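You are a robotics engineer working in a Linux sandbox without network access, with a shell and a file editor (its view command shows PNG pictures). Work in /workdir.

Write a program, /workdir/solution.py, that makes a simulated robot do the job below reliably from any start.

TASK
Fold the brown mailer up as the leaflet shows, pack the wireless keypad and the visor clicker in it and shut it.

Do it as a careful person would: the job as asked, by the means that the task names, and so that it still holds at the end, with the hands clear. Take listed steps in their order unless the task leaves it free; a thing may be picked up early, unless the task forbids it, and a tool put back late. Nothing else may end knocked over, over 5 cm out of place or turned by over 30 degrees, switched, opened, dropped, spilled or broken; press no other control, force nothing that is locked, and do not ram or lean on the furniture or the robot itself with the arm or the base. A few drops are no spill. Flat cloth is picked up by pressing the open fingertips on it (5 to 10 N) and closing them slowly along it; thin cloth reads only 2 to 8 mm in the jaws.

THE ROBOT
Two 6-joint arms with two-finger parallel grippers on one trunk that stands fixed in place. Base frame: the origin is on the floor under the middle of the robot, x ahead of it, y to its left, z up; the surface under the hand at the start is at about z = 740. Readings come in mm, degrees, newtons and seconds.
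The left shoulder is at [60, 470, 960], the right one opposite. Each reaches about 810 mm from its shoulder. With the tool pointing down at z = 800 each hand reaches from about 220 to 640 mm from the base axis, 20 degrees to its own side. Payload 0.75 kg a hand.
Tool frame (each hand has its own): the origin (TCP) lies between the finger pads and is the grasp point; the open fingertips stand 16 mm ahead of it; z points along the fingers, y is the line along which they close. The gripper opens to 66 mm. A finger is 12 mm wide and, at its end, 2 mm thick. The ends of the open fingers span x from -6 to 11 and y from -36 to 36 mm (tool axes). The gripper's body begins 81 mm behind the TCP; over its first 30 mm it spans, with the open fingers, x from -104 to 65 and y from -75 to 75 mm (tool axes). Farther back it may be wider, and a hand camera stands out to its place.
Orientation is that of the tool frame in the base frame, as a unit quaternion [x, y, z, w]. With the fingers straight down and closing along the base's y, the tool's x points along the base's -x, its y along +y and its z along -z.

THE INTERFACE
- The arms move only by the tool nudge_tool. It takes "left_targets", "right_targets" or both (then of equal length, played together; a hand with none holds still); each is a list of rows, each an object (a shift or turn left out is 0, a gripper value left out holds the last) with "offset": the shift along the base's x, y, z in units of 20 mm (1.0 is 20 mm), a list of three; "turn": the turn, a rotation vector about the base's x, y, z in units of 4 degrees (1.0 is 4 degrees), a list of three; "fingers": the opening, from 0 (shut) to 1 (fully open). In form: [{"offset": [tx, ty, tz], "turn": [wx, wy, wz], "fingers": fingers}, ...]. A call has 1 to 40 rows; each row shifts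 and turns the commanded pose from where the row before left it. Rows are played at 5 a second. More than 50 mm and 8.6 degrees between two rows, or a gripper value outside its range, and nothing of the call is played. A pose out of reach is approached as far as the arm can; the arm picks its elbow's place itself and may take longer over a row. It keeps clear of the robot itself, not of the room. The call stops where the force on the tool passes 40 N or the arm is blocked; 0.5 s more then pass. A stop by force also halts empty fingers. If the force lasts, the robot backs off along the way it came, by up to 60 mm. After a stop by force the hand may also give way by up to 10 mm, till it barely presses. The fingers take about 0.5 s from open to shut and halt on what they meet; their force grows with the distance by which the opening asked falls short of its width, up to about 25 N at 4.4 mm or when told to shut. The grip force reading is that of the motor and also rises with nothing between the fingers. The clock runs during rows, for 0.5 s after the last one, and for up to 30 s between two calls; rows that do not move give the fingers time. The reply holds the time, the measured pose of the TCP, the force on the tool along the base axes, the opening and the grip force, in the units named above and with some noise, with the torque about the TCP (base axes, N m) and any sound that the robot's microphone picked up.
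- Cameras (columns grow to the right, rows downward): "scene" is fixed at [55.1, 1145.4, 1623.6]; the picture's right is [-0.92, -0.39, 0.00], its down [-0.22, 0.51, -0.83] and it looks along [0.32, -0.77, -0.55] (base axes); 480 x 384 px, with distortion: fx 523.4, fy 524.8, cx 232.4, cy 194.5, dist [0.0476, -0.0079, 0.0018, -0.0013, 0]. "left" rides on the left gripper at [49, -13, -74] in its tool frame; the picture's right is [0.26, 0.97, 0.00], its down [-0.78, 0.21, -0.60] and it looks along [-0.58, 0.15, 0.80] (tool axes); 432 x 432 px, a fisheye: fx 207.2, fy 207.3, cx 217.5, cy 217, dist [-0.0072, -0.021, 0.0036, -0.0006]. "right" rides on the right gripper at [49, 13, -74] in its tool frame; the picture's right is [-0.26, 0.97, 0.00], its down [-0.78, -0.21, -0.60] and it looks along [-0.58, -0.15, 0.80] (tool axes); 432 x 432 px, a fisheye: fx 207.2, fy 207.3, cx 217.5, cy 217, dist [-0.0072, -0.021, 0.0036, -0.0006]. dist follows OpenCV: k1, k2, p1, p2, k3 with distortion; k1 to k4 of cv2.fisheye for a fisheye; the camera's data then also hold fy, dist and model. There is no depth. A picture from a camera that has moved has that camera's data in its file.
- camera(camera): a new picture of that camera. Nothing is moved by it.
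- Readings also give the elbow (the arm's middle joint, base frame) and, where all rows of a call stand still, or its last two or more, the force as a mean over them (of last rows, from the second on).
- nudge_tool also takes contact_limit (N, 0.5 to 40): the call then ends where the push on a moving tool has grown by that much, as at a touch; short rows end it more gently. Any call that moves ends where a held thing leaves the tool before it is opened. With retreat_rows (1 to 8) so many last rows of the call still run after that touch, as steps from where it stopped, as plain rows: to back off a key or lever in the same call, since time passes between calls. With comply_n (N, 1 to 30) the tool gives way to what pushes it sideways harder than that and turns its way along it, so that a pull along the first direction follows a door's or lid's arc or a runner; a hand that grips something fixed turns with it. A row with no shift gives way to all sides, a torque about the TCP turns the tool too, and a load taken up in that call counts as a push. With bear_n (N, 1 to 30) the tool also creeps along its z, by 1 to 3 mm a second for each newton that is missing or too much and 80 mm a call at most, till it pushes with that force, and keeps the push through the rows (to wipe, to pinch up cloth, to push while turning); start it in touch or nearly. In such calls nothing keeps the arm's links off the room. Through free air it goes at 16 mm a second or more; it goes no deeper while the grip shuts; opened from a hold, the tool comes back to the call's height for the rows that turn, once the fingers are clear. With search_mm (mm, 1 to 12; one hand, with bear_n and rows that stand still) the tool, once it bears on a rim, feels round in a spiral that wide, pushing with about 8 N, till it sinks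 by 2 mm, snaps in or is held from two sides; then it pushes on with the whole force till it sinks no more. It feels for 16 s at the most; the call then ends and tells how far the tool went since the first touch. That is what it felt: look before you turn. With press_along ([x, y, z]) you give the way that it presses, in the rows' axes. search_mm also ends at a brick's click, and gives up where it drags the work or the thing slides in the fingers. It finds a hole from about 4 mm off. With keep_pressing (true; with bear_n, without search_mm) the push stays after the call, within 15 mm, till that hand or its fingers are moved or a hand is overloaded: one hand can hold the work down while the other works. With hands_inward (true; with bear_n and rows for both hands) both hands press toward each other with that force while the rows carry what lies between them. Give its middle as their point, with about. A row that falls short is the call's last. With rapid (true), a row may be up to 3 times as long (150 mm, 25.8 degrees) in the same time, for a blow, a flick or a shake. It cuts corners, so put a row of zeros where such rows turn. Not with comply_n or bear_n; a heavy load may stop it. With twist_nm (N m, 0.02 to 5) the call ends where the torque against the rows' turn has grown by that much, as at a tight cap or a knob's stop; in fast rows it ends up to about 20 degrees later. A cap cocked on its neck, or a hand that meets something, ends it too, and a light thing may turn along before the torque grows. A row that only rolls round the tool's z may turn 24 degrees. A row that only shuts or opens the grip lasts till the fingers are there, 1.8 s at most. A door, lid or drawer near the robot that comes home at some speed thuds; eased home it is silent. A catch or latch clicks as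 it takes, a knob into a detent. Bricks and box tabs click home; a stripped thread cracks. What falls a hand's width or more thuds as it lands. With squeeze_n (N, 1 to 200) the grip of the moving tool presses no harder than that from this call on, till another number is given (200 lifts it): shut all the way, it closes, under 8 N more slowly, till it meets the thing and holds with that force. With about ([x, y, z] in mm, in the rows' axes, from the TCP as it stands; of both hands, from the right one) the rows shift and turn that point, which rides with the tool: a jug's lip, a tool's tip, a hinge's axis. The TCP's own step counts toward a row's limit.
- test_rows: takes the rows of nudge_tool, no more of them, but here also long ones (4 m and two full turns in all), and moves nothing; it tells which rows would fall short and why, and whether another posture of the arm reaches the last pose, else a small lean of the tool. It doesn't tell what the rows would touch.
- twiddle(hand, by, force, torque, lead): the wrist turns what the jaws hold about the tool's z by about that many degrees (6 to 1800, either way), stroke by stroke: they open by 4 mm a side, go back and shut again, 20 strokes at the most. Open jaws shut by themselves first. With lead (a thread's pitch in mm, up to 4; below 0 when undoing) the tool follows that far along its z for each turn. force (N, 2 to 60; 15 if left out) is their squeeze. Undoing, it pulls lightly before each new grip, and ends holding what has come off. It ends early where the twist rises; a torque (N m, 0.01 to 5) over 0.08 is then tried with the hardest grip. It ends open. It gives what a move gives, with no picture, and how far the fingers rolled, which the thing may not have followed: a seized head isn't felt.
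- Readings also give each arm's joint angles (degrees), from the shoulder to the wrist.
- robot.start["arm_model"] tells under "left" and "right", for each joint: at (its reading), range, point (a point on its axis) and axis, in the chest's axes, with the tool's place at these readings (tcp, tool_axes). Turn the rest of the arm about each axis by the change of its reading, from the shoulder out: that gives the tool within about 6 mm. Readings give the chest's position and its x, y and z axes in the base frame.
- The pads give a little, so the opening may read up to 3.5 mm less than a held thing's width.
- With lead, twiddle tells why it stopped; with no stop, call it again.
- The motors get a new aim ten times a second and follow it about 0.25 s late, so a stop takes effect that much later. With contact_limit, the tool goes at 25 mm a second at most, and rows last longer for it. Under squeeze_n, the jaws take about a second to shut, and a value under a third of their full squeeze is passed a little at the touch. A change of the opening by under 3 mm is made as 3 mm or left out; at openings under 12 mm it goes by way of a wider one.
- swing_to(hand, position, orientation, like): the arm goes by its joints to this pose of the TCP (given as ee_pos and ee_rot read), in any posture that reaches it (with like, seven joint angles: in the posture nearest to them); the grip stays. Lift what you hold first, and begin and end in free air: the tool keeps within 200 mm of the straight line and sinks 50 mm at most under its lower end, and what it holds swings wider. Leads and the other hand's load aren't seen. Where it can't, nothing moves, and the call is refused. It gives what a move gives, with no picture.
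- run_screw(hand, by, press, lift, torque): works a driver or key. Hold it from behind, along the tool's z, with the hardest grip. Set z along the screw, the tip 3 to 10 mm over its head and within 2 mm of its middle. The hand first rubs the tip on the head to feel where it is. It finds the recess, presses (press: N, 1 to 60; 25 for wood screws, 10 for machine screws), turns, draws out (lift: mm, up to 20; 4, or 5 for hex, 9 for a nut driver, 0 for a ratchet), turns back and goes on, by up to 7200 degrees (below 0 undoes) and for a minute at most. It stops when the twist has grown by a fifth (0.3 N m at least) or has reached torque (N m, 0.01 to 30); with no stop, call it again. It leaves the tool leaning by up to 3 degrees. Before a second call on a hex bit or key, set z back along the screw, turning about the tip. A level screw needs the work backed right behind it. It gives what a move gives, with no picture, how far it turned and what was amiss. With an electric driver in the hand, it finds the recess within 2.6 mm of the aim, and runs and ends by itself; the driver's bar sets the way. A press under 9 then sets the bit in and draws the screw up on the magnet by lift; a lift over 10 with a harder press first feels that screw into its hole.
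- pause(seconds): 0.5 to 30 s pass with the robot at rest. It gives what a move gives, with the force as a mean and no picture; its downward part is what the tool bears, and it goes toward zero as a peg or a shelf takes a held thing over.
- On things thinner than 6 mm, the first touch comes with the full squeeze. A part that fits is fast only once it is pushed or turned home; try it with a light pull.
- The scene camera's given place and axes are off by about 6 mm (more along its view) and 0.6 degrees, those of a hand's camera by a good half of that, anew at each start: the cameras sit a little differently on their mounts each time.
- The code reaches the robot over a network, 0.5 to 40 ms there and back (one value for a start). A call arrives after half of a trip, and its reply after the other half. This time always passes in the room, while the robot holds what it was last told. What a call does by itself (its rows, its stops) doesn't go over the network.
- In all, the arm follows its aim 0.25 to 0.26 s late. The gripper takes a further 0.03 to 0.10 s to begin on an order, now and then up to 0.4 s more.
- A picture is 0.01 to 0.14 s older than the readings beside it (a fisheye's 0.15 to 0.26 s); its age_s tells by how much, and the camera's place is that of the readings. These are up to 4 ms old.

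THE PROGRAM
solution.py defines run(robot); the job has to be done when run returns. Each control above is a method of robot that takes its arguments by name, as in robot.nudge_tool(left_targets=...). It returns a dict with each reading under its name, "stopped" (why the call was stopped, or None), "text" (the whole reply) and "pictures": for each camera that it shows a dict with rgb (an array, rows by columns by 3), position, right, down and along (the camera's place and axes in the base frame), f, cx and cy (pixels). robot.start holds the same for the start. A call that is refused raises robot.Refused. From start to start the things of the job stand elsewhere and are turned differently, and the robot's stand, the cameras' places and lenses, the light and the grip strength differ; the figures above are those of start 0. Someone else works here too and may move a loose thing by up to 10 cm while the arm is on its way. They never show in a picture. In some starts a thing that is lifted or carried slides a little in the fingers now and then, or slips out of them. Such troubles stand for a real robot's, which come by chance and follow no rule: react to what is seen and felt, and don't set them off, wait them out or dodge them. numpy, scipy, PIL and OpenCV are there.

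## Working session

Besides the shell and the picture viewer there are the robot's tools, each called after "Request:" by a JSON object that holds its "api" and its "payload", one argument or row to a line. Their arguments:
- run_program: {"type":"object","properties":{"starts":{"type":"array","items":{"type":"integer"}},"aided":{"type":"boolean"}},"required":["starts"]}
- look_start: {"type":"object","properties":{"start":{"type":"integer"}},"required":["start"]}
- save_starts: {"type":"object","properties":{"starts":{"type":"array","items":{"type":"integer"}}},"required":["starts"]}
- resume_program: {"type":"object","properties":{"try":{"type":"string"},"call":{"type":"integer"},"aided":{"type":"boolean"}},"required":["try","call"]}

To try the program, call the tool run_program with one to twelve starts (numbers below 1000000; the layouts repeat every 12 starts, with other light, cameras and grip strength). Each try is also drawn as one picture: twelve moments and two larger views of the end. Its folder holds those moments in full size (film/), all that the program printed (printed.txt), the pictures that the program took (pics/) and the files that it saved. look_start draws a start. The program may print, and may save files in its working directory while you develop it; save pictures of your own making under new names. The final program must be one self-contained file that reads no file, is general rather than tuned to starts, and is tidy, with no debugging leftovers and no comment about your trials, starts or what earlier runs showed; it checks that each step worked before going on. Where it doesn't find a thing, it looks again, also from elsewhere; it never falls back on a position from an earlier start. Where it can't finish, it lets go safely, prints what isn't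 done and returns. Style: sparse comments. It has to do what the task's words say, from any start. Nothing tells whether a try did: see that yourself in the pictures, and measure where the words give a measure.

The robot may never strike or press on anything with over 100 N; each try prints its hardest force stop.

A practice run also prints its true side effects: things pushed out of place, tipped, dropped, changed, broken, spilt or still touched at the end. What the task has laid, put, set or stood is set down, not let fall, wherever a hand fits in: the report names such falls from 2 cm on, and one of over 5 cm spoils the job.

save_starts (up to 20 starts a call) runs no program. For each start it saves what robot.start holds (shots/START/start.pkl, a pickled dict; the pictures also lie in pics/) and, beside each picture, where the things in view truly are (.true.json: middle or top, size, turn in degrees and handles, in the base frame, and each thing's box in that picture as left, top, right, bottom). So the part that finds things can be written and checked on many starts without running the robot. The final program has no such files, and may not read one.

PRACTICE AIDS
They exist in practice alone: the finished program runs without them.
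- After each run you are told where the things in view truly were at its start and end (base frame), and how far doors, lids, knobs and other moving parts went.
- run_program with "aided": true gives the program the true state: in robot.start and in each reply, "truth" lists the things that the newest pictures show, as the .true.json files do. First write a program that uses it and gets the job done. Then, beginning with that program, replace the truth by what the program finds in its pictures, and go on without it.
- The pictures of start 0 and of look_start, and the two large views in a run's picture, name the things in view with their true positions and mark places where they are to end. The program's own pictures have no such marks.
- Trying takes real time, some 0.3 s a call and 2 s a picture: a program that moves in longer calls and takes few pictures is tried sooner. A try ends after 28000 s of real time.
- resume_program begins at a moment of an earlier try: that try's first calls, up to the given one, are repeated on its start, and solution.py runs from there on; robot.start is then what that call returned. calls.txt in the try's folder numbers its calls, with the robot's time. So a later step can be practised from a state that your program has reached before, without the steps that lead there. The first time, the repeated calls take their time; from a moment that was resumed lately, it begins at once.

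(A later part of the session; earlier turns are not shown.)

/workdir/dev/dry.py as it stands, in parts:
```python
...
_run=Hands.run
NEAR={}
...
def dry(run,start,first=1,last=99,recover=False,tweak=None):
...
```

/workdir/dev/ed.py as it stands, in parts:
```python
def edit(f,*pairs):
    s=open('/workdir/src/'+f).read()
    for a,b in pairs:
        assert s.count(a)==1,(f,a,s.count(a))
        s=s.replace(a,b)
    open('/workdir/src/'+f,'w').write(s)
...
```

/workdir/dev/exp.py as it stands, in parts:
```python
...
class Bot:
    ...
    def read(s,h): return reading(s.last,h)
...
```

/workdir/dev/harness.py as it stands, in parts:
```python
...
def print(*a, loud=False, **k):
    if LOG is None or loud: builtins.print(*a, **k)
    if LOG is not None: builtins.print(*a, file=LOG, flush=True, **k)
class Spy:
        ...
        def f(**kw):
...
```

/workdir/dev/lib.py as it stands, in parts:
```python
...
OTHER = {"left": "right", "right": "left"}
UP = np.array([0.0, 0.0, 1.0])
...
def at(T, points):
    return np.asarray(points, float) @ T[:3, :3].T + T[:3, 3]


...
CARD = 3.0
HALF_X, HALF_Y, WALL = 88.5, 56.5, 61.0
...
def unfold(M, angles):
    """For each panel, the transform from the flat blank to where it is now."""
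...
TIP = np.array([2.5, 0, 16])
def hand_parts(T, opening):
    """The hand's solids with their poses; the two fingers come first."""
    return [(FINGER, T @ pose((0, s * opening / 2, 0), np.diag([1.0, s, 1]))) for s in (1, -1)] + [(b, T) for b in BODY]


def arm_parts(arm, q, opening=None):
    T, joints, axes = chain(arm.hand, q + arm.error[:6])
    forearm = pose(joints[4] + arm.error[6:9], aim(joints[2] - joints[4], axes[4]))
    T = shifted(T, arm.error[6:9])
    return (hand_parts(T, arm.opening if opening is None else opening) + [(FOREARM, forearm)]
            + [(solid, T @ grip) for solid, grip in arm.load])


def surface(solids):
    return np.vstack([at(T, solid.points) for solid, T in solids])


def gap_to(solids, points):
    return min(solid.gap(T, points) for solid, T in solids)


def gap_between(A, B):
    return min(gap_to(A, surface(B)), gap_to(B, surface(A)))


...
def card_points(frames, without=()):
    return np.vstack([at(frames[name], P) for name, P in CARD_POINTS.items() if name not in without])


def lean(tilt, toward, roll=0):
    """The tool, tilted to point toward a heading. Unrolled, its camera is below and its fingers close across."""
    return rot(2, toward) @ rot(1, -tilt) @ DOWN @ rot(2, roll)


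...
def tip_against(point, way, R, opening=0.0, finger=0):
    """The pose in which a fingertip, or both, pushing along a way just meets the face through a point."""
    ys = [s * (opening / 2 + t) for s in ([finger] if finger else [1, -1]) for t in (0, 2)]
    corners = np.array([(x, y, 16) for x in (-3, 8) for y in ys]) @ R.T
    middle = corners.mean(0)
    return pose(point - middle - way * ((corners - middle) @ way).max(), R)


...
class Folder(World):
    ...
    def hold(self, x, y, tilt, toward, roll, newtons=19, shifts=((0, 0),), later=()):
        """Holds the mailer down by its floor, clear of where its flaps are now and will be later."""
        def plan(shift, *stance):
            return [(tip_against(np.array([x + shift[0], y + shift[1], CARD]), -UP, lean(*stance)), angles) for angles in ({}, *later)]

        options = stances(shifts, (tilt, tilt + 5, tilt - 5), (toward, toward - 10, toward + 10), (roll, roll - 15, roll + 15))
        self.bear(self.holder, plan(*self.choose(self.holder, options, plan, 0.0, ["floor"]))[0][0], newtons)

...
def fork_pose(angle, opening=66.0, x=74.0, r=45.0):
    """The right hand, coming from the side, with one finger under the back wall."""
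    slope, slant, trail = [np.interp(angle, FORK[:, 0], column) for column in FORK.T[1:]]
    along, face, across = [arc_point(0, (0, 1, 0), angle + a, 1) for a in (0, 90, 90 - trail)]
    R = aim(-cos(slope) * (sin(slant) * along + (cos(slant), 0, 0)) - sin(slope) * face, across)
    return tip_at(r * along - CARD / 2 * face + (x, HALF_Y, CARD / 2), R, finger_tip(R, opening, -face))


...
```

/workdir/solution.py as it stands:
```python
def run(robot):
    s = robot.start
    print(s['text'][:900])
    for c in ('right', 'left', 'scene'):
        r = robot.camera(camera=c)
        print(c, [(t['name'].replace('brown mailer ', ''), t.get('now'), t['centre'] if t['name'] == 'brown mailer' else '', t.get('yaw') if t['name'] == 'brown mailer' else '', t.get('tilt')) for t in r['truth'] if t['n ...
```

```bash
cd /workdir && cat dev/lib.py | head -20; cat > dev/t70.py <<'E'
exec(open('/workdir/dev/lib.py').read())
import pickle
np.set_printoptions(precision=1, suppress=True, linewidth=200)
def hp(T,o): return hand_parts(T,o)
L=tip_against(np.array([55.,-30,CARD]),-UP,lean(43,89,38))
for a,o in ((100,9),(112,9),(118,30),(124,30),(127,30),(130,30),(133,30)):
    R=fork_pose(a,o); A,B=hp(L,0),hp(R,o)
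    g=[(round(gap_between([x],[y]),1),i,j) for i,x in enumerate(A) for j,y in enumerate(B)]
    C=card_points(unfold(np.eye(4),{'back':a})); C=C[C[:,2]>12]
    print(a,sorted(g)[:3],'card-left',round(gap_to(A,C),1), 'R tip',at(R,TIP), 'low', surface(B)[:,2].min().round(1))
for x,y,t,tw,r in ((55,-30,43,89,38),(45,-30,43,89,38),(35,-30,43,89,38),(55,-38,43,89,38),(45,-36,43,89,38),(55,-30,43,79,38),(45,-30,43,79,38),(45,-34,43,79,38),(55,-30,48,89,38),(55,-30,43,89,53),(55,-30,43,89,23)):
    A=hp(tip_against(np.array([x,y,CARD]),-UP,lean(t,tw,r)),0)
    C=card_points(unfold(np.eye(4),{'back':131})); C=C[C[:,2]>12]
    print((x,y,t,tw,r),round(gap_between(A,hp(fork_pose(130,30),30)),1),round(gap_to(A,C),1), surface(A[2:])[:,2].min().round(1))
E
timeout 200 python3 dev/t70.py; grep -n "^def hand_parts" -B22 -A8 src/*.py | cut -d- -f3-; for r in 066_start79:262 074_start99:378 089_start252:275 090_start134:236 090_start212:272; do grep -B6 "back_wall', 'go'" runs/${r%:*}/log.txt | grep choose; done; grep -h "choose left ((0, 0), 4[38]" runs/090*/log.txt | sort | uniq -c
```

```text
"""Folds a roll-end mailer with two arms, packs a keypad and a clicker in it and shuts it.

A model of the blank is fitted to the pictures before and after each fold. One hand holds while the other bends.
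Lengths are in millimetres, angles in degrees and forces in newtons.
"""
import re
from collections import Counter
from contextlib import contextmanager
from itertools import product

import cv2
import numpy as np
from numpy.linalg import inv, norm
from scipy.ndimage import gaussian_filter, map_coordinates, minimum_filter
from scipy.optimize import least_squares, minimize
from scipy.spatial import ConvexHull, QhullError
from scipy.spatial.transform import Rotation

TABLE = 740.0
HANDS = ("left", "right")
100 [(np.float64(30.0), 0, 0), (np.float64(30.0), 0, 1), (np.float64(30.0), 0, 2)] card-left 30.0 R tip [74.5 45.7 45.7] low 22.5
112 [(np.float64(28.1), 5, 5), (np.float64(30.0), 0, 0), (np.float64(30.0), 0, 1)] card-left 26.7 R tip [74.3 36.6 43. ] low 21.6
118 [(np.float64(17.9), 5, 5), (np.float64(30.0), 0, 0), (np.float64(30.0), 0, 1)] card-left 21.7 R tip [74.4 21.9 39.6] low 21.8
124 [(np.float64(14.4), 5, 5), (np.float64(30.0), 0, 0), (np.float64(30.0), 0, 1)] card-left 16.4 R tip [73.7 17.7 37.6] low 23.0
127 [(np.float64(11.7), 5, 5), (np.float64(30.0), 0, 0), (np.float64(30.0), 0, 1)] card-left 11.5 R tip [73.3 15.8 36.4] low 23.2
130 [(np.float64(8.0), 5, 5), (np.float64(30.0), 0, 0), (np.float64(30.0), 0, 1)] card-left 6.1 R tip [72.9 13.9 35.1] low 23.2
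133 [(np.float64(4.0), 5, 5), (np.float64(28.5), 4, 2), (np.float64(29.1), 5, 4)] card-left -0.3 R tip [72.6 12.1 33.4] low 21.7
(55, -30, 43, 89, 38) 8.0 4.0 27.2
(45, -30, 43, 89, 38) 10.7 -3.7 27.2
(35, -30, 43, 89, 38) 16.7 -11.4 27.2
(55, -38, 43, 89, 38) 14.5 7.7 27.2
(45, -36, 43, 89, 38) 16.5 -0.9 27.2
(55, -30, 43, 79, 38) 15.9 -0.7 27.2
(45, -30, 43, 79, 38) 17.8 -7.4 27.2
(45, -34, 43, 79, 38) 21.6 -5.1 27.2
(55, -30, 48, 89, 38) 18.9 9.4 18.1
(55, -30, 43, 89, 53) 14.7 -3.4 20.1
(55, -30, 43, 89, 23) 8.5 -13.3 27.6
        self.planes = np.unique(ConvexHull(corners).equations.round(3), axis=0)
        edges = [*zip(corners, np.roll(rings, 1, 1).reshape(-1, 3)), *zip(corners[:-4], corners[4:])]
        self.points = np.unique(np.vstack([np.linspace(a, b, int(norm(b - a) / step) + 2) for a, b in edges]), axis=0)

    def gap(self, T, points):
        """The least distance to the points, up to FAR."""
        P = (points - T[:3, 3]) @ T[:3, :3]
        P = P[((P > self.low - FAR) & (P < self.high + FAR)).all(1)]
        return (P @ self.planes[:, :3].T + self.planes[:, 3]).max(1, initial=-np.inf).min(initial=FAR)


FAR = 30.0
FINGER = Solid((16, -3, 8, 0, 2), (0, -6.5, 11.5, 0, 8.5), (-25, -15.5, 21, 0, 18), (-52, -26, 31.5, 1, 26),
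               (-73, -17, 25, 3, 25), step=8.0)
BODY = [Solid((-72, -14, 25, -76, 76), (-101, -14, 25, -76, 76)),
        Solid((-72, 25, 62, -24, 24), (-83, 25, 67, -24, 24), (-93, 25, 60, -24, 24)),
        Solid((-80, -37, 20, -20, 20), (-135, -37, 20, -22, 22), (-230, -30, 30, -32, 32)),
        Solid((-98, -112, -106, -23, 23), (-120, -123, -37, -23, 23), (-143, -78, -37, -23, 23))]
FOREARM = Solid((0, -32, 32, -35, 35), (330, -32, 32, -35, 35), step=25.0)
TIP = np.array([2.5, 0, 16])


src/f_shape.py:34:def hand_parts(T, opening):
    """The hand's solids with their poses; the two fingers come first."""
    return [(FINGER, T @ pose((0, s * opening / 2, 0), np.diag([1.0, s, 1]))) for s in (1, -1)] + [(b, T) for b in BODY]


def arm_parts(arm, q, opening=None):
    T, joints, axes = chain(arm.hand, q + arm.error[:6])
    forearm = pose(joints[4] + arm.error[6:9], aim(joints[2] - joints[4], axes[4]))
    T = shifted(T, arm.error[6:9])
      1   choose left ((0, 0), 43, 79, 38) 12.4
```

```bash
cd /workdir && sed -n 60,100p dev/dry.py | cut -c1-260; grep -n "55, -30\|43, 89" src/*.py; cat >> dev/t70.py <<'E'
print()
for x,y,t,tw,r in ((55,-36,45,89,38),(55,-36,46,89,38),(55,-34,46,89,38),(55,-36,46,86,38),(55,-38,46,87,38),(55,-36,46,89,34)):
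    A=hp(tip_against(np.array([x,y,CARD]),-UP,lean(t,tw,r)),0)
    C=card_points(unfold(np.eye(4),{'back':131})); C=C[C[:,2]>12]
    S=surface(A[2:])
    print((x,y,t,tw,r),round(gap_between(A,hp(fork_pose(130,30),30)),1),round(gap_to(A,C),1), S[S[:,2].argmin()], surface(A[:2])[np.argsort(surface(A[:2])[:,2])[:3]].tolist()[0])
print(HALF_Y)
E
timeout 200 python3 dev/t70.py | tail -8
```

```text
            P=surface(arm_parts(s[h],q));g=LEAFLET.gap(W.obstacles['leaflet'][1],P)
            if g<10:
                key='>'.join(f.name for f in traceback.extract_stack()[-5:-1] if f.name not in('attempt','dry'));NEAR[key]=min(NEAR.get(key,99),round(g))
    _run(s,paths,*a,**k)
Hands.run=run_
def dry(run,start,first=1,last=99,recover=False,tweak=None):
    global W,H,R
    f=min(glob.glob(f'/workdir/runs/{run:03d}_start{start}/m/*.pkl'),key=lambda f:int(f.split('/')[-1][:-4]));C=pickle.load(open(f,'rb'))
    R=Bot(C);H=Hands(R);W=Dry(H);W.fake={};W.M,W.table=C['world']['M'],C['world']['table'];W.obstacles={k:(BLOCKS.get(k,ROUND_LEAFLET),T) for k,T in C['obstacles'].items()}
    for g in sorted(glob.glob(os.path.dirname(f)+'/*.pkl'),key=lambda f:int(f.split('/')[-1][:-4]))[1:3]:
        for k,T in pickle.load(open(g,'rb'))['obstacles'].items(): W.obstacles.setdefault(k,(BLOCKS.get(k),T))
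    for h in HANDS: H[h].error=C['arms'][h]['error'];H[h].goal=H[h].q
    for k,step in enumerate(W.steps()):
        if first<=k<=last:
            if tweak: tweak(k)
            t=time.process_time();ok=W.attempt(*step);print(f'-- {k} {step[0]} ok={ok} t={R.t:.0f} calls={R.n} pics={R.pics} cpu={time.process_time()-t:.1f}')
            if NEAR: print('   NEAR',NEAR);NEAR.clear()
            if not ok: break
            if recover: W.recover()
if __name__=='__main__':
    for st in sys.argv[2].split(','): print('=====',st);dry(int(sys.argv[1]),st,recover='-r' in sys.argv)
src/l_fold.py:77:            self.hold(55, -30, 43, 89, 38)

(55, -36, 45, 89, 38) 18.0 9.3 [  99.1 -144.6   23.5] [53.12147828847939, -39.903129160671774, 3.0]
(55, -36, 46, 89, 38) 18.5 10.2 [  99.1 -144.9   21.7] [53.1226873940278, -39.83385955019579, 3.0]
(55, -34, 46, 89, 38) 18.8 9.3 [  99.1 -142.9   21.7] [53.1226873940278, -37.83385955019579, 3.0]
(55, -36, 46, 86, 38) 21.2 8.6 [  93.4 -147.1   21.7] [52.92461148004845, -39.730354428525914, 3.0]
(55, -38, 46, 87, 38) 22.3 10.1 [  95.3 -148.4   21.7] [52.99003123341416, -41.76600680144353, 3.0]
(55, -36, 46, 89, 34) 19.4 5.7 [  39.8 -142.6   23.1] [53.51389193798449, -39.918995172827465, 3.0]
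56.5
```

```bash
cd /workdir && python3 - <<'E'
exec(open('dev/ed.py').read())
edit('l_fold.py',("self.hold(55, -30, 43, 89, 38)","self.hold(55, -36, 46, 88, 38)"))
s=open('dev/dry.py').read()
s=s.replace("    _run(s,paths,*a,**k)\n","""            if len(paths)==1:
                o=s[OTHER[h]];g=gap_between(arm_parts(s[h],q),arm_parts(o,o.goal))
                if g<16:
                    key='HH '+'>'.join(f.name for f in traceback.extract_stack()[-5:-1] if f.name not in('attempt','dry'));NEAR[key]=min(NEAR.get(key,99),round(g))
    _run(s,paths,*a,**k)
""")
s=s.replace("recover='-r' in sys.argv)","last=int(sys.argv[3]) if len(sys.argv)>3 and sys.argv[3].isdigit() else 99,recover='-r' in sys.argv)")
open('dev/dry.py','w').write(s)
E
python3 dev/mk.py; nproc
for s in 120 121 122 123 124 125 126 127 128 129 130 131; do (timeout 170 python3 dev/dry.py 80 $s 2 > /tmp/d$s.txt 2>&1 &) ; done; timeout 170 python3 dev/dry.py 90 243 > /tmp/dall.txt 2>&1; grep -B1 "HH" /tmp/dall.txt | cut -c1-250; for s in 120 121 122 123 124 125 126 127 128 129 130 131; do echo $s $(sed -n '/^-- 1 /,$p' /tmp/d$s.txt | tail -n +2 | grep -v "hook z" | cut -c1-120); done
```

```text
2
-- 2 raise the back wall ok=True t=110 calls=50 pics=20 cpu=1.2
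   NEAR {'back_wall>go': 8, 'HH back_wall>go': 8}
--
-- 13 fold the right wing ok=True t=1064 calls=438 pics=109 cpu=0.6
   NEAR {'HH wing>bend_wing>go': 13}
120 -- 2 raise the back wall ok=True t=134 calls=68 pics=27 cpu=1.2
121 choose left ((0, 0), 46, 78, 38) 6.5 -- 2 raise the back wall ok=True t=105 calls=50 pics=20 cpu=1.2
122 -- 2 raise the back wall ok=True t=137 calls=68 pics=27 cpu=1.2
123 choose left ((0, 0), 41, 88, 38) 10.5 -- 2 raise the back wall ok=True t=109 calls=50 pics=20 cpu=1.3 NEAR {'back_wall>go': 8, 'HH back_wall>go': 8}
124 -- 2 raise the back wall ok=True t=137 calls=68 pics=27 cpu=1.3
125 -- 2 raise the back wall ok=True t=132 calls=68 pics=27 cpu=1.2
126 -- 2 raise the back wall ok=True t=133 calls=68 pics=27 cpu=1.2
127 -- 2 raise the back wall ok=True t=162 calls=86 pics=28 cpu=1.1
128 -- 2 raise the back wall ok=True t=143 calls=68 pics=27 cpu=1.2
129 -- 2 raise the back wall ok=True t=138 calls=68 pics=27 cpu=1.2
130 -- 2 raise the back wall ok=True t=135 calls=68 pics=27 cpu=1.1
131 choose left ((0, 0), 46, 78, 38) 6.2 -- 2 raise the back wall ok=True t=138 calls=68 pics=27 cpu=1.2
```

```bash
cd /workdir && python3 - <<'E'
exec(open('dev/ed.py').read())
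edit('l_fold.py',("self.hold(55, -36, 46, 88, 38)","self.hold(55, -37, 45, 83, 38)"))
s=open('dev/dry.py').read().replace("if g<16:","if g<26:");open('dev/dry.py','w').write(s)
E
python3 dev/mk.py
for s in 120 121 122 123 124 125 126 127 128 129 130 131; do (timeout 170 python3 dev/dry.py 80 $s 2 > /tmp/d$s.txt 2>&1 &) ; done; timeout 170 python3 dev/dry.py 90 243,118,119,134,202,212,213,265,270,276,282,298 2 > /tmp/dall.txt 2>&1; grep -A1 "^-- 2\|choose left" /tmp/dall.txt | grep "choose left\|NEAR\|False" | cut -c1-150;  for s in 120 121 122 123 124 125 126 127 128 129 130 131; do echo $s $(sed -n '/^-- 1 /,$p' /tmp/d$s.txt | tail -n +2 | grep -v "hook z" | cut -c1-120); done; cat >> dev/t70.py <<'E'
print()
for x,y,t,tw,r in ((55,-37,45,83,38),(55,-37,40,83,38),(55,-37,45,73,38)):
    A=hp(tip_against(np.array([x,y,CARD]),-UP,lean(t,tw,r)),0)
    C=card_points(unfold(np.eye(4),{'back':131})); C=C[C[:,2]>12]
    S=surface(A[2:])
    print((x,y,t,tw,r),round(gap_between(A,hp(fork_pose(130,30),30)),1),round(gap_to(A,C),1), S[S[:,2].argmin()])
E
timeout 200 python3 dev/t70.py | tail -3
```

```text
  choose left ((0, 0), 45, 73, 38) 5.0
   NEAR {'back_wall>go': 8}
   NEAR {'HH back_wall>go': 22}
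   NEAR {'HH back_wall>go': 22}
   NEAR {'HH back_wall>go': 22}
   NEAR {'HH back_wall>go': 22}
   NEAR {'HH back_wall>go': 22}
   NEAR {'HH back_wall>go': 22}
   NEAR {'HH back_wall>go': 22}
   NEAR {'HH back_wall>go': 22}
   NEAR {'HH back_wall>go': 22}
   NEAR {'HH back_wall>go': 22}
   NEAR {'HH back_wall>go': 22}
120 -- 2 raise the back wall ok=True t=134 calls=68 pics=27 cpu=1.2 NEAR {'HH back_wall>go': 22}
121 -- 2 raise the back wall ok=True t=105 calls=50 pics=20 cpu=1.2 NEAR {'HH back_wall>go': 22}
122 -- 2 raise the back wall ok=True t=137 calls=68 pics=27 cpu=1.1 NEAR {'HH back_wall>go': 22}
123 choose left ((0, 0), 40, 83, 38) 10.6 -- 2 raise the back wall ok=True t=109 calls=50 pics=20 cpu=1.2 NEAR {'back_wall>go': 8, 'HH back_wall>go': 10}
124 -- 2 raise the back wall ok=True t=137 calls=68 pics=27 cpu=1.2 NEAR {'HH back_wall>go': 22}
125 -- 2 raise the back wall ok=True t=132 calls=68 pics=27 cpu=1.2 NEAR {'HH back_wall>go': 22}
126 -- 2 raise the back wall ok=True t=132 calls=68 pics=27 cpu=1.2 NEAR {'HH back_wall>go': 22}
127 -- 2 raise the back wall ok=True t=162 calls=86 pics=28 cpu=1.0 NEAR {'HH back_wall>go': 22}
128 -- 2 raise the back wall ok=True t=143 calls=68 pics=27 cpu=1.2 NEAR {'HH back_wall>go': 22}
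129 -- 2 raise the back wall ok=True t=138 calls=68 pics=27 cpu=1.2 NEAR {'HH back_wall>go': 22}
130 -- 2 raise the back wall ok=True t=134 calls=68 pics=27 cpu=1.1 NEAR {'HH back_wall>go': 22}
131 -- 2 raise the back wall ok=True t=138 calls=68 pics=27 cpu=1.1 NEAR {'HH back_wall>go': 22}
(55, -37, 45, 83, 38) 22.2 6.5 [  87.5 -149.7   23.5]
(55, -37, 40, 83, 38) 10.4 0.6 [  87.8 -147.8   32.5]
(55, -37, 45, 73, 38) 29.4 2.4 [  67.5 -153.6   23.5]
```

```bash
cd /workdir && python3 dev/final.py; grep -n "DEV\|truth" solution.py; python3 -m py_compile solution.py && echo ok; diff /tmp/solution_102.py solution.py; rm -rf /tmp/src_105; cp -r src /tmp/src_105; cp solution.py /tmp/solution_105.py
```

```text
lines 2592 longest 139 over 140: 0
ok
1969c1969
<             self.hold(55, -30, 43, 89, 38)
---
>             self.hold(55, -37, 45, 83, 38)
```

Request:
{"api": "run_program", "payload": {
  "starts": [168,169,170,171,172,173,174,175,176,177,178,179]
}}

```text
start 168: the program ran to its end; ended at 1914 s after 1136 calls; force stops 0; side effects: none; picture: runs/105_start168/film.png
truly, at the start (base frame, mm): brown mailer middle [348.0, 23.0, 741.0], turned -118.0 degrees; wireless keypad middle [548.0, -341.0, 749.0], turned 74.0 degrees; brown mailer inside top [352.0, 21.0, 743.0], turned -118.0 degrees; visor clicker middle [426.0, 338.0, 748.0], turned -137.0 degrees; brown mailer left front ear middle [324.0, 160.0, 741.0], turned to -0.0 degrees (shut 90.0, open 0.0); brown mailer left wall top middle [420.0, 158.0, 741.0], turned to 0.0 degrees (shut 90.0, open 0.0); brown mailer left inner wall middle [435.0, 188.0, 741.0], turned to 0.0 degrees (shut 90.0, open 0.0); brown mailer left outer wall middle [404.0, 128.0, 741.0],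 turned to -0.0 degrees (shut 90.0, open 0.0); brown mailer right back ear middle [372.0, -114.0, 741.0], turned to 0.0 degrees (shut 90.0, open 0.0); brown mailer right wall top middle [276.0, -112.0, 741.0], turned to 0.0 degrees (shut 90.0, open 0.0); brown mailer right outer wall middle [292.0, -82.0, 741.0], turned to -0.0 degrees (shut 90.0, open 0.0); brown mailer right inner wall middle [261.0, -141.0, 741.0], turned to 0.0 degrees (shut 90.0, open 0.0); brown mailer right lid wing middle [454.0, -146.0, 741.0], turned to 0.0 degrees (shut 90.0, open 0.0); brown mailer left back ear middle [475.0, 80.0, 741.0], turned to 0.0 degrees (shut 90.0, open 0.0); brown mailer right front ear middle [221.0, -34.0, 741.0], turned to -0.0 degrees (shut 90.0, open 0.0); brown mailer front wall middle [272.0, 64.0, 741.0], turned to 0.0 degrees (shut 90.0, open 0.0)
truly, at the end (base frame, mm): brown mailer left wall top middle [335.0, 81.0, 802.0], turned to 93.7 degrees (shut 90.0, open 0.0); brown mailer right wall top middle [336.0, -89.0, 802.0], turned to 91.5 degrees (shut 90.0, open 0.0); brown mailer left outer wall middle [335.0, 85.0, 772.0], turned to 89.6 degrees (shut 90.0, open 0.0); brown mailer left lid wing middle [336.0, 73.0, 778.0], turned to 89.0 degrees (shut 90.0, open 0.0); brown mailer right outer wall middle [336.0, -92.0, 772.0], turned to 89.6 degrees (shut 90.0, open 0.0); brown mailer left inner wall middle [335.0, 77.0, 772.0], turned to 85.6 degrees (shut 90.0, open 0.0); brown mailer right lid wing middle [337.0, -81.0, 778.0], turned to 89.5 degrees (shut 90.0, open 0.0); brown mailer right inner wall middle [336.0, -85.0, 772.0], turned to 87.8 degrees (shut 90.0, open 0.0); brown mailer lid middle [336.0, -4.0, 800.0], turned to 91.2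 degrees (shut 90.0, open 0.0); brown mailer front wall middle [279.0, -4.0, 772.0], turned to 89.2 degrees (shut 90.0, open 0.0); mailer leaflet middle [654.0, 365.0, 873.0], turned -90.0 degrees
truly, parts that move: brown mailer left front ear turns from 90 (shut) to 0 (open) degrees: -0 at the start, -76 to 142.2 on the way, 89.5 at the end; brown mailer left wall top turns from 90 (shut) to 0 (open) degrees: 0 at the start, 0 to 99.6 on the way, 93.7 at the end; brown mailer left inner wall turns from 90 (shut) to 0 (open) degrees: 0 at the start, -0.1 to 99.4 on the way, 85.6 at the end; brown mailer left outer wall turns from 90 (shut) to 0 (open) degrees: -0 at the start, -0.1 to 90.4 on the way, 89.6 at the end; brown mailer right back ear turns from 90 (shut) to 0 (open) degrees: 0 at the start, -0.2 to 142.2 on the way, 89.5 at the end; brown mailer right wall top turns from 90 (shut) to 0 (open) degrees: 0 at the start, 0 to 94.6 on the way, 91.5 at the end; brown mailer right outer wall turns from 90 (shut) to 0 (open) degrees: -0 at the start, -0.4 to 90.4 on the way, 89.6 at the end; brown mailer right inner wall turns from 90 (shut) to 0 (open) degrees: 0 at the start, 0 to 106 on the way, 87.8 at the end
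The keypad and the clicker are packed and the mailer is shut.

start 169: the program ran to its end; ended at 1913 s after 1192 calls; force stops 0; side effects: none; picture: runs/105_start169/film.png
truly, at the start (base frame, mm): brown mailer middle [441.0, 10.0, 741.0], turned -153.0 degrees; wireless keypad middle [246.0, -273.0, 749.0], turned 178.0 degrees; brown mailer inside top [443.0, 6.0, 743.0], turned -153.0 degrees; visor clicker middle [696.0, 204.0, 748.0], turned -20.0 degrees; brown mailer right lid wing middle [432.0, -190.0, 741.0], turned to 0.0 degrees (shut 90.0, open 0.0); brown mailer right back ear middle [383.0, -117.0, 741.0], turned to 0.0 degrees (shut 90.0, open 0.0); brown mailer front wall middle [402.0, 87.0, 741.0], turned to 0.0 degrees (shut 90.0, open 0.0); brown mailer left front ear middle [500.0, 136.0, 741.0], turned to -0.0 degrees (shut 90.0, open 0.0); brown mailer right wall top middle [305.0, -60.0, 741.0], turned to 0.0 degrees (shut 90.0, open 0.0); brown mailer right outer wall middle [335.0, -45.0, 741.0], turned to -0.0 degrees (shut 90.0, open 0.0); brown mailer lid middle [520.0, -143.0, 741.0], turned to -0.0 degrees (shut 90.0, open 0.0); brown mailer right inner wall middle [276.0, -75.0, 741.0], turned to 0.0 degrees (shut 90.0, open 0.0); brown mailer right front ear middle [304.0, 36.0, 741.0], turned to -0.0 degrees (shut 90.0, open 0.0); brown mailer back wall middle [481.0, -68.0, 741.0], turned to -0.0 degrees (shut 90.0, open 0.0); brown mailer tuck flap middle [558.0, -216.0, 741.0], turned to -0.0 degrees (shut 90.0, open 0.0); brown mailer left outer wall middle [547.0, 64.0, 741.0], turned to -0.0 degrees (shut 90.0, open 0.0)
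truly, at the end (base frame, mm): brown mailer right wall top middle [378.0, -124.0, 802.0], turned to 92.3 degrees (shut 90.0, open 0.0); brown mailer left wall top middle [378.0, 46.0, 802.0], turned to 92.8 degrees (shut 90.0, open 0.0); brown mailer right outer wall middle [378.0, -127.0, 772.0], turned to 89.6 degrees (shut 90.0, open 0.0); brown mailer left outer wall middle [378.0, 50.0, 772.0], turned to 89.6 degrees (shut 90.0, open 0.0); brown mailer right lid wing middle [379.0, -116.0, 778.0], turned to 89.0 degrees (shut 90.0, open 0.0); brown mailer right inner wall middle [378.0, -120.0, 772.0], turned to 87.0 degrees (shut 90.0, open 0.0); brown mailer left lid wing middle [379.0, 38.0, 778.0], turned to 89.5 degrees (shut 90.0, open 0.0); brown mailer left inner wall middle [378.0, 43.0, 772.0], turned to 86.5 degrees (shut 90.0, open 0.0); brown mailer lid middle [378.0, -39.0, 800.0], turned to 91.2 degrees (shut 90.0, open 0.0); brown mailer front wall middle [321.0, -39.0, 772.0], turned to 89.2 degrees (shut 90.0, open 0.0); brown mailer tuck flap middle [324.0, -39.0, 771.0], turned to 88.4 degrees (shut 90.0, open 0.0); brown mailer back wall middle [434.0, -39.0, 772.0], turned to 91.2 degrees (shut 90.0, open 0.0)
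truly, parts that move: brown mailer right lid wing turns from 90 (shut) to 0 (open) degrees: 0 at the start, -7.3 to 150.6 on the way, 89 at the end; brown mailer right back ear turns from 90 (shut) to 0 (open) degrees: 0 at the start, -0.3 to 145.8 on the way, 89.5 at the end; brown mailer front wall turns from 90 (shut) to 0 (open) degrees: 0 at the start, 0 to 159.7 on the way, 89.2 at the end; brown mailer left front ear turns from 90 (shut) to 0 (open) degrees: -0 at the start, -74.1 to 142.7 on the way, 89.5 at the end; brown mailer right wall top turns from 90 (shut) to 0 (open) degrees: 0 at the start, 0 to 99.4 on the way, 92.3 at the end; brown mailer right outer wall turns from 90 (shut) to 0 (open) degrees: -0 at the start, -0.1 to 90.4 on the way, 89.6 at the end; brown mailer lid turns from 90 (shut) to 0 (open) degrees: -0 at the start, -4.1 to 91.2 on the way, 91.2 at the end; brown mailer right inner wall turns from 90 (shut) to 0 (open) degrees: 0 at the start, -0.1 to 110.7 on the way, 87 at the end
Trying to pack the clicker: the left hand does not feel what it is to press
The keypad and the clicker are packed and the mailer is shut.

start 170: the program ran to its end; ended at 1829 s after 1092 calls; force stops 0; side effects: none; picture: runs/105_start170/film.png
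truly, at the start (base frame, mm): brown mailer middle [429.0, -14.0, 741.0], turned -140.0 degrees; wireless keypad middle [366.0, -286.0, 749.0], turned -157.0 degrees; brown mailer inside top [431.0, -17.0, 743.0], turned -140.0 degrees; visor clicker middle [715.0, 193.0, 748.0], turned -56.0 degrees; brown mailer right lid wing middle [463.0, -211.0, 741.0], turned to 0.0 degrees (shut 90.0, open 0.0); brown mailer right back ear middle [399.0, -150.0, 741.0], turned to 0.0 degrees (shut 90.0, open 0.0); brown mailer lid middle [539.0, -146.0, 741.0], turned to -0.0 degrees (shut 90.0, open 0.0); brown mailer tuck flap middle [592.0, -209.0, 741.0], turned to -0.0 degrees (shut 90.0, open 0.0); brown mailer back wall middle [485.0, -81.0, 741.0], turned to -0.0 degrees (shut 90.0, open 0.0); brown mailer right wall top middle [311.0, -112.0, 741.0], turned to 0.0 degrees (shut 90.0, open 0.0); brown mailer right outer wall middle [337.0, -90.0, 741.0], turned to -0.0 degrees (shut 90.0, open 0.0); brown mailer right inner wall middle [286.0, -133.0, 741.0], turned to 0.0 degrees (shut 90.0, open 0.0); brown mailer left lid wing middle [616.0, -83.0, 741.0], turned to 0.0 degrees (shut 90.0, open 0.0); brown mailer left back ear middle [568.0, -9.0, 741.0], turned to 0.0 degrees (shut 90.0, open 0.0); brown mailer right front ear middle [289.0, -19.0, 741.0], turned to -0.0 degrees (shut 90.0, open 0.0); brown mailer front wall middle [373.0, 53.0, 741.0], turned to 0.0 degrees (shut 90.0, open 0.0)
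truly, at the end (base frame, mm): brown mailer left wall top middle [391.0, 43.0, 802.0], turned to 93.0 degrees (shut 90.0, open 0.0); brown mailer right wall top middle [393.0, -128.0, 802.0], turned to 91.9 degrees (shut 90.0, open 0.0); brown mailer left outer wall middle [391.0, 46.0, 772.0], turned to 89.6 degrees (shut 90.0, open 0.0); brown mailer right outer wall middle [393.0, -131.0, 772.0], turned to 89.6 degrees (shut 90.0, open 0.0); brown mailer left lid wing middle [392.0, 35.0, 778.0], turned to 89.0 degrees (shut 90.0, open 0.0); brown mailer right lid wing middle [394.0, -120.0, 778.0], turned to 89.0 degrees (shut 90.0, open 0.0); brown mailer left inner wall middle [391.0, 39.0, 772.0], turned to 86.3 degrees (shut 90.0, open 0.0); brown mailer right inner wall middle [393.0, -124.0, 772.0], turned to 87.5 degrees (shut 90.0, open 0.0); brown mailer lid middle [393.0, -42.0, 800.0], turned to 91.3 degrees (shut 90.0, open 0.0); brown mailer front wall middle [335.0, -43.0, 772.0], turned to 89.3 degrees (shut 90.0, open 0.0); brown mailer tuck flap middle [338.0, -43.0, 771.0], turned to 88.3 degrees (shut 90.0, open 0.0); brown mailer back wall middle [448.0, -42.0, 772.0], turned to 91.1 degrees (shut 90.0, open 0.0)
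truly, parts that move: brown mailer right lid wing turns from 90 (shut) to 0 (open) degrees: 0 at the start, -6.5 to 143.9 on the way, 89 at the end; brown mailer right back ear turns from 90 (shut) to 0 (open) degrees: 0 at the start, -0.1 to 142.5 on the way, 89.5 at the end; brown mailer lid turns from 90 (shut) to 0 (open) degrees: -0 at the start, -3.8 to 91.3 on the way, 91.3 at the end; brown mailer tuck flap turns from 90 (shut) to 0 (open) degrees: -0 at the start, -0 to 115 on the way, 88.3 at the end; brown mailer back wall turns from 90 (shut) to 0 (open) degrees: -0 at the start, -0 to 132.8 on the way, 91.1 at the end; brown mailer right wall top turns from 90 (shut) to 0 (open) degrees: 0 at the start, 0 to 99.4 on the way, 91.9 at the end; brown mailer right outer wall turns from 90 (shut) to 0 (open) degrees: -0 at the start, -0.2 to 90.4 on the way, 89.6 at the end; brown mailer right inner wall turns from 90 (shut) to 0 (open) degrees: 0 at the start, 0 to 110.5 on the way, 87.5 at the end
The keypad and the clicker are packed and the mailer is shut.

start 171: the program ran to its end; ended at 1876 s after 1123 calls; force stops 0; side effects: none; picture: runs/105_start171/film.png
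truly, at the start (base frame, mm): brown mailer middle [339.0, -68.0, 741.0], turned -140.0 degrees; wireless keypad middle [284.0, -339.0, 749.0], turned 80.0 degrees; brown mailer inside top [341.0, -71.0, 743.0], turned -140.0 degrees; visor clicker middle [663.0, 124.0, 748.0], turned -143.0 degrees; brown mailer right back ear middle [310.0, -205.0, 741.0], turned to 0.0 degrees (shut 90.0, open 0.0); brown mailer right lid wing middle [374.0, -265.0, 741.0], turned to 0.0 degrees (shut 90.0, open 0.0); brown mailer back wall middle [395.0, -135.0, 741.0], turned to -0.0 degrees (shut 90.0, open 0.0); brown mailer lid middle [450.0, -200.0, 741.0], turned to -0.0 degrees (shut 90.0, open 0.0); brown mailer right outer wall middle [248.0, -145.0, 741.0], turned to -0.0 degrees (shut 90.0, open 0.0); brown mailer right wall top middle [222.0, -167.0, 741.0], turned to 0.0 degrees (shut 90.0, open 0.0); brown mailer tuck flap middle [502.0, -263.0, 741.0], turned to -0.0 degrees (shut 90.0, open 0.0); brown mailer right inner wall middle [196.0, -188.0, 741.0], turned to 0.0 degrees (shut 90.0, open 0.0); brown mailer left lid wing middle [526.0, -137.0, 741.0], turned to 0.0 degrees (shut 90.0, open 0.0); brown mailer left back ear middle [478.0, -63.0, 741.0], turned to 0.0 degrees (shut 90.0, open 0.0); brown mailer right front ear middle [200.0, -73.0, 741.0], turned to -0.0 degrees (shut 90.0, open 0.0); brown mailer front wall middle [283.0, -2.0, 741.0], turned to 0.0 degrees (shut 90.0, open 0.0)
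truly, at the end (base frame, mm): brown mailer left wall top middle [339.0, 64.0, 802.0], turned to 91.9 degrees (shut 90.0, open 0.0); brown mailer right wall top middle [344.0, -106.0, 802.0], turned to 93.8 degrees (shut 90.0, open 0.0); brown mailer left outer wall middle [338.0, 67.0, 772.0], turned to 89.6 degrees (shut 90.0, open 0.0); brown mailer right outer wall middle [345.0, -110.0, 772.0], turned to 89.6 degrees (shut 90.0, open 0.0); brown mailer left lid wing middle [340.0, 56.0, 778.0], turned to 89.0 degrees (shut 90.0, open 0.0); brown mailer right lid wing middle [345.0, -99.0, 778.0], turned to 89.0 degrees (shut 90.0, open 0.0); brown mailer left inner wall middle [339.0, 60.0, 772.0], turned to 87.4 degrees (shut 90.0, open 0.0); brown mailer right inner wall middle [344.0, -103.0, 772.0], turned to 85.5 degrees (shut 90.0, open 0.0); brown mailer lid middle [342.0, -21.0, 800.0], turned to 91.3 degrees (shut 90.0, open 0.0); brown mailer front wall middle [285.0, -23.0, 772.0], turned to 89.3 degrees (shut 90.0, open 0.0); brown mailer back wall middle [397.0, -19.0, 772.0], turned to 91.1 degrees (shut 90.0, open 0.0)
truly, parts that move: brown mailer right back ear turns from 90 (shut) to 0 (open) degrees: 0 at the start, -0.2 to 142.1 on the way, 89.5 at the end; brown mailer right lid wing turns from 90 (shut) to 0 (open) degrees: 0 at the start, -4 to 147.2 on the way, 89 at the end; brown mailer back wall turns from 90 (shut) to 0 (open) degrees: -0 at the start, -0 to 129.2 on the way, 91.1 at the end; brown mailer lid turns from 90 (shut) to 0 (open) degrees: -0 at the start, -3.7 to 91.3 on the way, 91.3 at the end; brown mailer right outer wall turns from 90 (shut) to 0 (open) degrees: -0 at the start, -0.3 to 90.4 on the way, 89.6 at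 the end; brown mailer right wall top turns from 90 (shut) to 0 (open) degrees: 0 at the start, 0 to 98.9 on the way, 93.8 at the end; brown mailer tuck flap turns from 90 (shut) to 0 (open) degrees: -0 at the start, -0.8 to 117.5 on the way, 88.3 at the end; brown mailer right inner wall turns from 90 (shut) to 0 (open) degrees: 0 at the start, 0 to 110.8 on the way, 85.5 at the end
The keypad and the clicker are packed and the mailer is shut.

start 172: the program ran to its end; ended at 1991 s after 1159 calls; force stops 0; side effects: none; picture: runs/105_start172/film.png
truly, at the start (base frame, mm): brown mailer middle [313.0, 128.0, 741.0], turned -108.0 degrees; wireless keypad middle [417.0, -181.0, 749.0], turned 27.0 degrees; brown mailer inside top [316.0, 127.0, 743.0], turned -108.0 degrees; visor clicker middle [473.0, 342.0, 748.0], turned -16.0 degrees; brown mailer left inner wall middle [371.0, 305.0, 741.0], turned to 0.0 degrees (shut 90.0, open 0.0); brown mailer left wall top middle [360.0, 274.0, 741.0], turned to 0.0 degrees (shut 90.0, open 0.0); brown mailer left outer wall middle [350.0, 241.0, 741.0], turned to -0.0 degrees (shut 90.0, open 0.0); brown mailer left back ear middle [428.0, 206.0, 741.0], turned to 0.0 degrees (shut 90.0, open 0.0); brown mailer right back ear middle [360.0, -3.0, 741.0], turned to 0.0 degrees (shut 90.0, open 0.0); brown mailer left front ear middle [266.0, 260.0, 741.0], turned to -0.0 degrees (shut 90.0, open 0.0); brown mailer left lid wing middle [508.0, 169.0, 741.0], turned to 0.0 degrees (shut 90.0, open 0.0); brown mailer right wall top middle [265.0, -17.0, 741.0], turned to 0.0 degrees (shut 90.0, open 0.0); brown mailer right inner wall middle [254.0, -48.0, 741.0], turned to 0.0 degrees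 (shut 90.0, open 0.0); brown mailer right outer wall middle [275.0, 15.0, 741.0], turned to -0.0 degrees (shut 90.0, open 0.0); brown mailer right lid wing middle [446.0, -20.0, 741.0], turned to 0.0 degrees (shut 90.0, open 0.0); brown mailer back wall middle [395.0, 101.0, 741.0], turned to -0.0 degrees (shut 90.0, open 0.0)
truly, at the end (base frame, mm): brown mailer left wall top middle [333.0, 82.0, 802.0], turned to 93.3 degrees (shut 90.0, open 0.0); brown mailer right wall top middle [334.0, -89.0, 802.0], turned to 92.2 degrees (shut 90.0, open 0.0); brown mailer left outer wall middle [333.0, 85.0, 772.0], turned to 89.6 degrees (shut 90.0, open 0.0); brown mailer right outer wall middle [334.0, -92.0, 772.0], turned to 89.6 degrees (shut 90.0, open 0.0); brown mailer left lid wing middle [334.0, 74.0, 778.0], turned to 89.0 degrees (shut 90.0, open 0.0); brown mailer left inner wall middle [333.0, 78.0, 772.0], turned to 86.0 degrees (shut 90.0, open 0.0); brown mailer right lid wing middle [335.0, -81.0, 778.0], turned to 89.0 degrees (shut 90.0, open 0.0); brown mailer right inner wall middle [334.0, -85.0, 772.0], turned to 87.2 degrees (shut 90.0, open 0.0); brown mailer lid middle [334.0, -3.0, 800.0], turned to 91.3 degrees (shut 90.0, open 0.0); brown mailer front wall middle [277.0, -4.0, 772.0], turned to 89.3 degrees (shut 90.0, open 0.0); mailer leaflet middle [654.0, 465.0, 873.0], turned -90.0 degrees
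truly, parts that move: brown mailer left inner wall turns from 90 (shut) to 0 (open) degrees: 0 at the start, -0.1 to 109.2 on the way, 86 at the end; brown mailer left wall top turns from 90 (shut) to 0 (open) degrees: 0 at the start, -0.7 to 99 on the way, 93.3 at the end; brown mailer left outer wall turns from 90 (shut) to 0 (open) degrees: -0 at the start, -0.1 to 90.4 on the way, 89.6 at the end; brown mailer left back ear turns from 90 (shut) to 0 (open) degrees: 0 at the start, 0 to 146.9 on the way, 89.5 at the end; brown mailer right back ear turns from 90 (shut) to 0 (open) degrees: 0 at the start, 0 to 143.4 on the way, 89.5 at the end; brown mailer left front ear turns from 90 (shut) to 0 (open) degrees: -0 at the start, -72.7 to 144.8 on the way, 89.5 at the end; brown mailer left lid wing turns from 90 (shut) to 0 (open) degrees: 0 at the start, 0 to 148.8 on the way, 89 at the end; brown mailer right wall top turns from 90 (shut) to 0 (open) degrees: 0 at the start, -0.8 to 98.8 on the way, 92.2 at the end
Trying to raise the back wall: the back wall does not stay up
Trying to raise the back wall: the back wall does not stay up
The keypad and the clicker are packed and the mailer is shut.

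start 173: the program ran to its end; ended at 1801 s after 1065 calls; force stops 0; side effects: none; picture: runs/105_start173/film.png
truly, at the start (base frame, mm): brown mailer middle [357.0, 73.0, 741.0], turned -106.0 degrees; wireless keypad middle [471.0, -181.0, 749.0], turned -104.0 degrees; brown mailer inside top [360.0, 72.0, 743.0], turned -106.0 degrees; visor clicker middle [456.0, 426.0, 748.0], turned -152.0 degrees; brown mailer right outer wall middle [324.0, -41.0, 741.0], turned to -0.0 degrees (shut 90.0, open 0.0); brown mailer right wall top middle [315.0, -74.0, 741.0], turned to 0.0 degrees (shut 90.0, open 0.0); brown mailer right front ear middle [244.0, -9.0, 741.0], turned to -0.0 degrees (shut 90.0, open 0.0); brown mailer right inner wall middle [306.0, -106.0, 741.0], turned to 0.0 degrees (shut 90.0, open 0.0); brown mailer right back ear middle [409.0, -56.0, 741.0], turned to 0.0 degrees (shut 90.0, open 0.0); brown mailer front wall middle [273.0, 97.0, 741.0], turned to 0.0 degrees (shut 90.0, open 0.0); brown mailer back wall middle [440.0, 50.0, 741.0], turned to -0.0 degrees (shut 90.0, open 0.0); brown mailer left wall top middle [398.0, 220.0, 741.0], turned to 0.0 degrees (shut 90.0, open 0.0); brown mailer left outer wall middle [389.0, 188.0, 741.0], turned to -0.0 degrees (shut 90.0, open 0.0); brown mailer left front ear middle [304.0, 202.0, 741.0], turned to -0.0 degrees (shut 90.0, open 0.0); brown mailer left inner wall middle [407.0, 252.0, 741.0], turned to 0.0 degrees (shut 90.0, open 0.0); brown mailer right lid wing middle [496.0, -69.0, 741.0], turned to 0.0 degrees (shut 90.0, open 0.0)
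truly, at the end (base frame, mm): brown mailer right wall top middle [337.0, -92.0, 802.0], turned to 93.2 degrees (shut 90.0, open 0.0); brown mailer left wall top middle [339.0, 78.0, 802.0], turned to 92.8 degrees (shut 90.0, open 0.0); brown mailer right outer wall middle [337.0, -95.0, 772.0], turned to 89.6 degrees (shut 90.0, open 0.0); brown mailer left outer wall middle [339.0, 82.0, 772.0], turned to 89.6 degrees (shut 90.0, open 0.0); brown mailer right lid wing middle [337.0, -84.0, 778.0], turned to 89.0 degrees (shut 90.0, open 0.0); brown mailer left lid wing middle [340.0, 70.0, 778.0], turned to 89.0 degrees (shut 90.0, open 0.0); brown mailer right inner wall middle [337.0, -88.0, 772.0], turned to 86.1 degrees (shut 90.0, open 0.0); brown mailer left inner wall middle [339.0, 74.0, 772.0], turned to 86.5 degrees (shut 90.0, open 0.0); brown mailer lid middle [338.0, -7.0, 800.0], turned to 91.2 degrees (shut 90.0, open 0.0); brown mailer front wall middle [281.0, -6.0, 772.0], turned to 89.2 degrees (shut 90.0, open 0.0); brown mailer tuck flap middle [284.0, -6.0, 771.0], turned to 88.4 degrees (shut 90.0, open 0.0); mailer leaflet middle [654.0, 465.0, 873.0], turned -90.0 degrees
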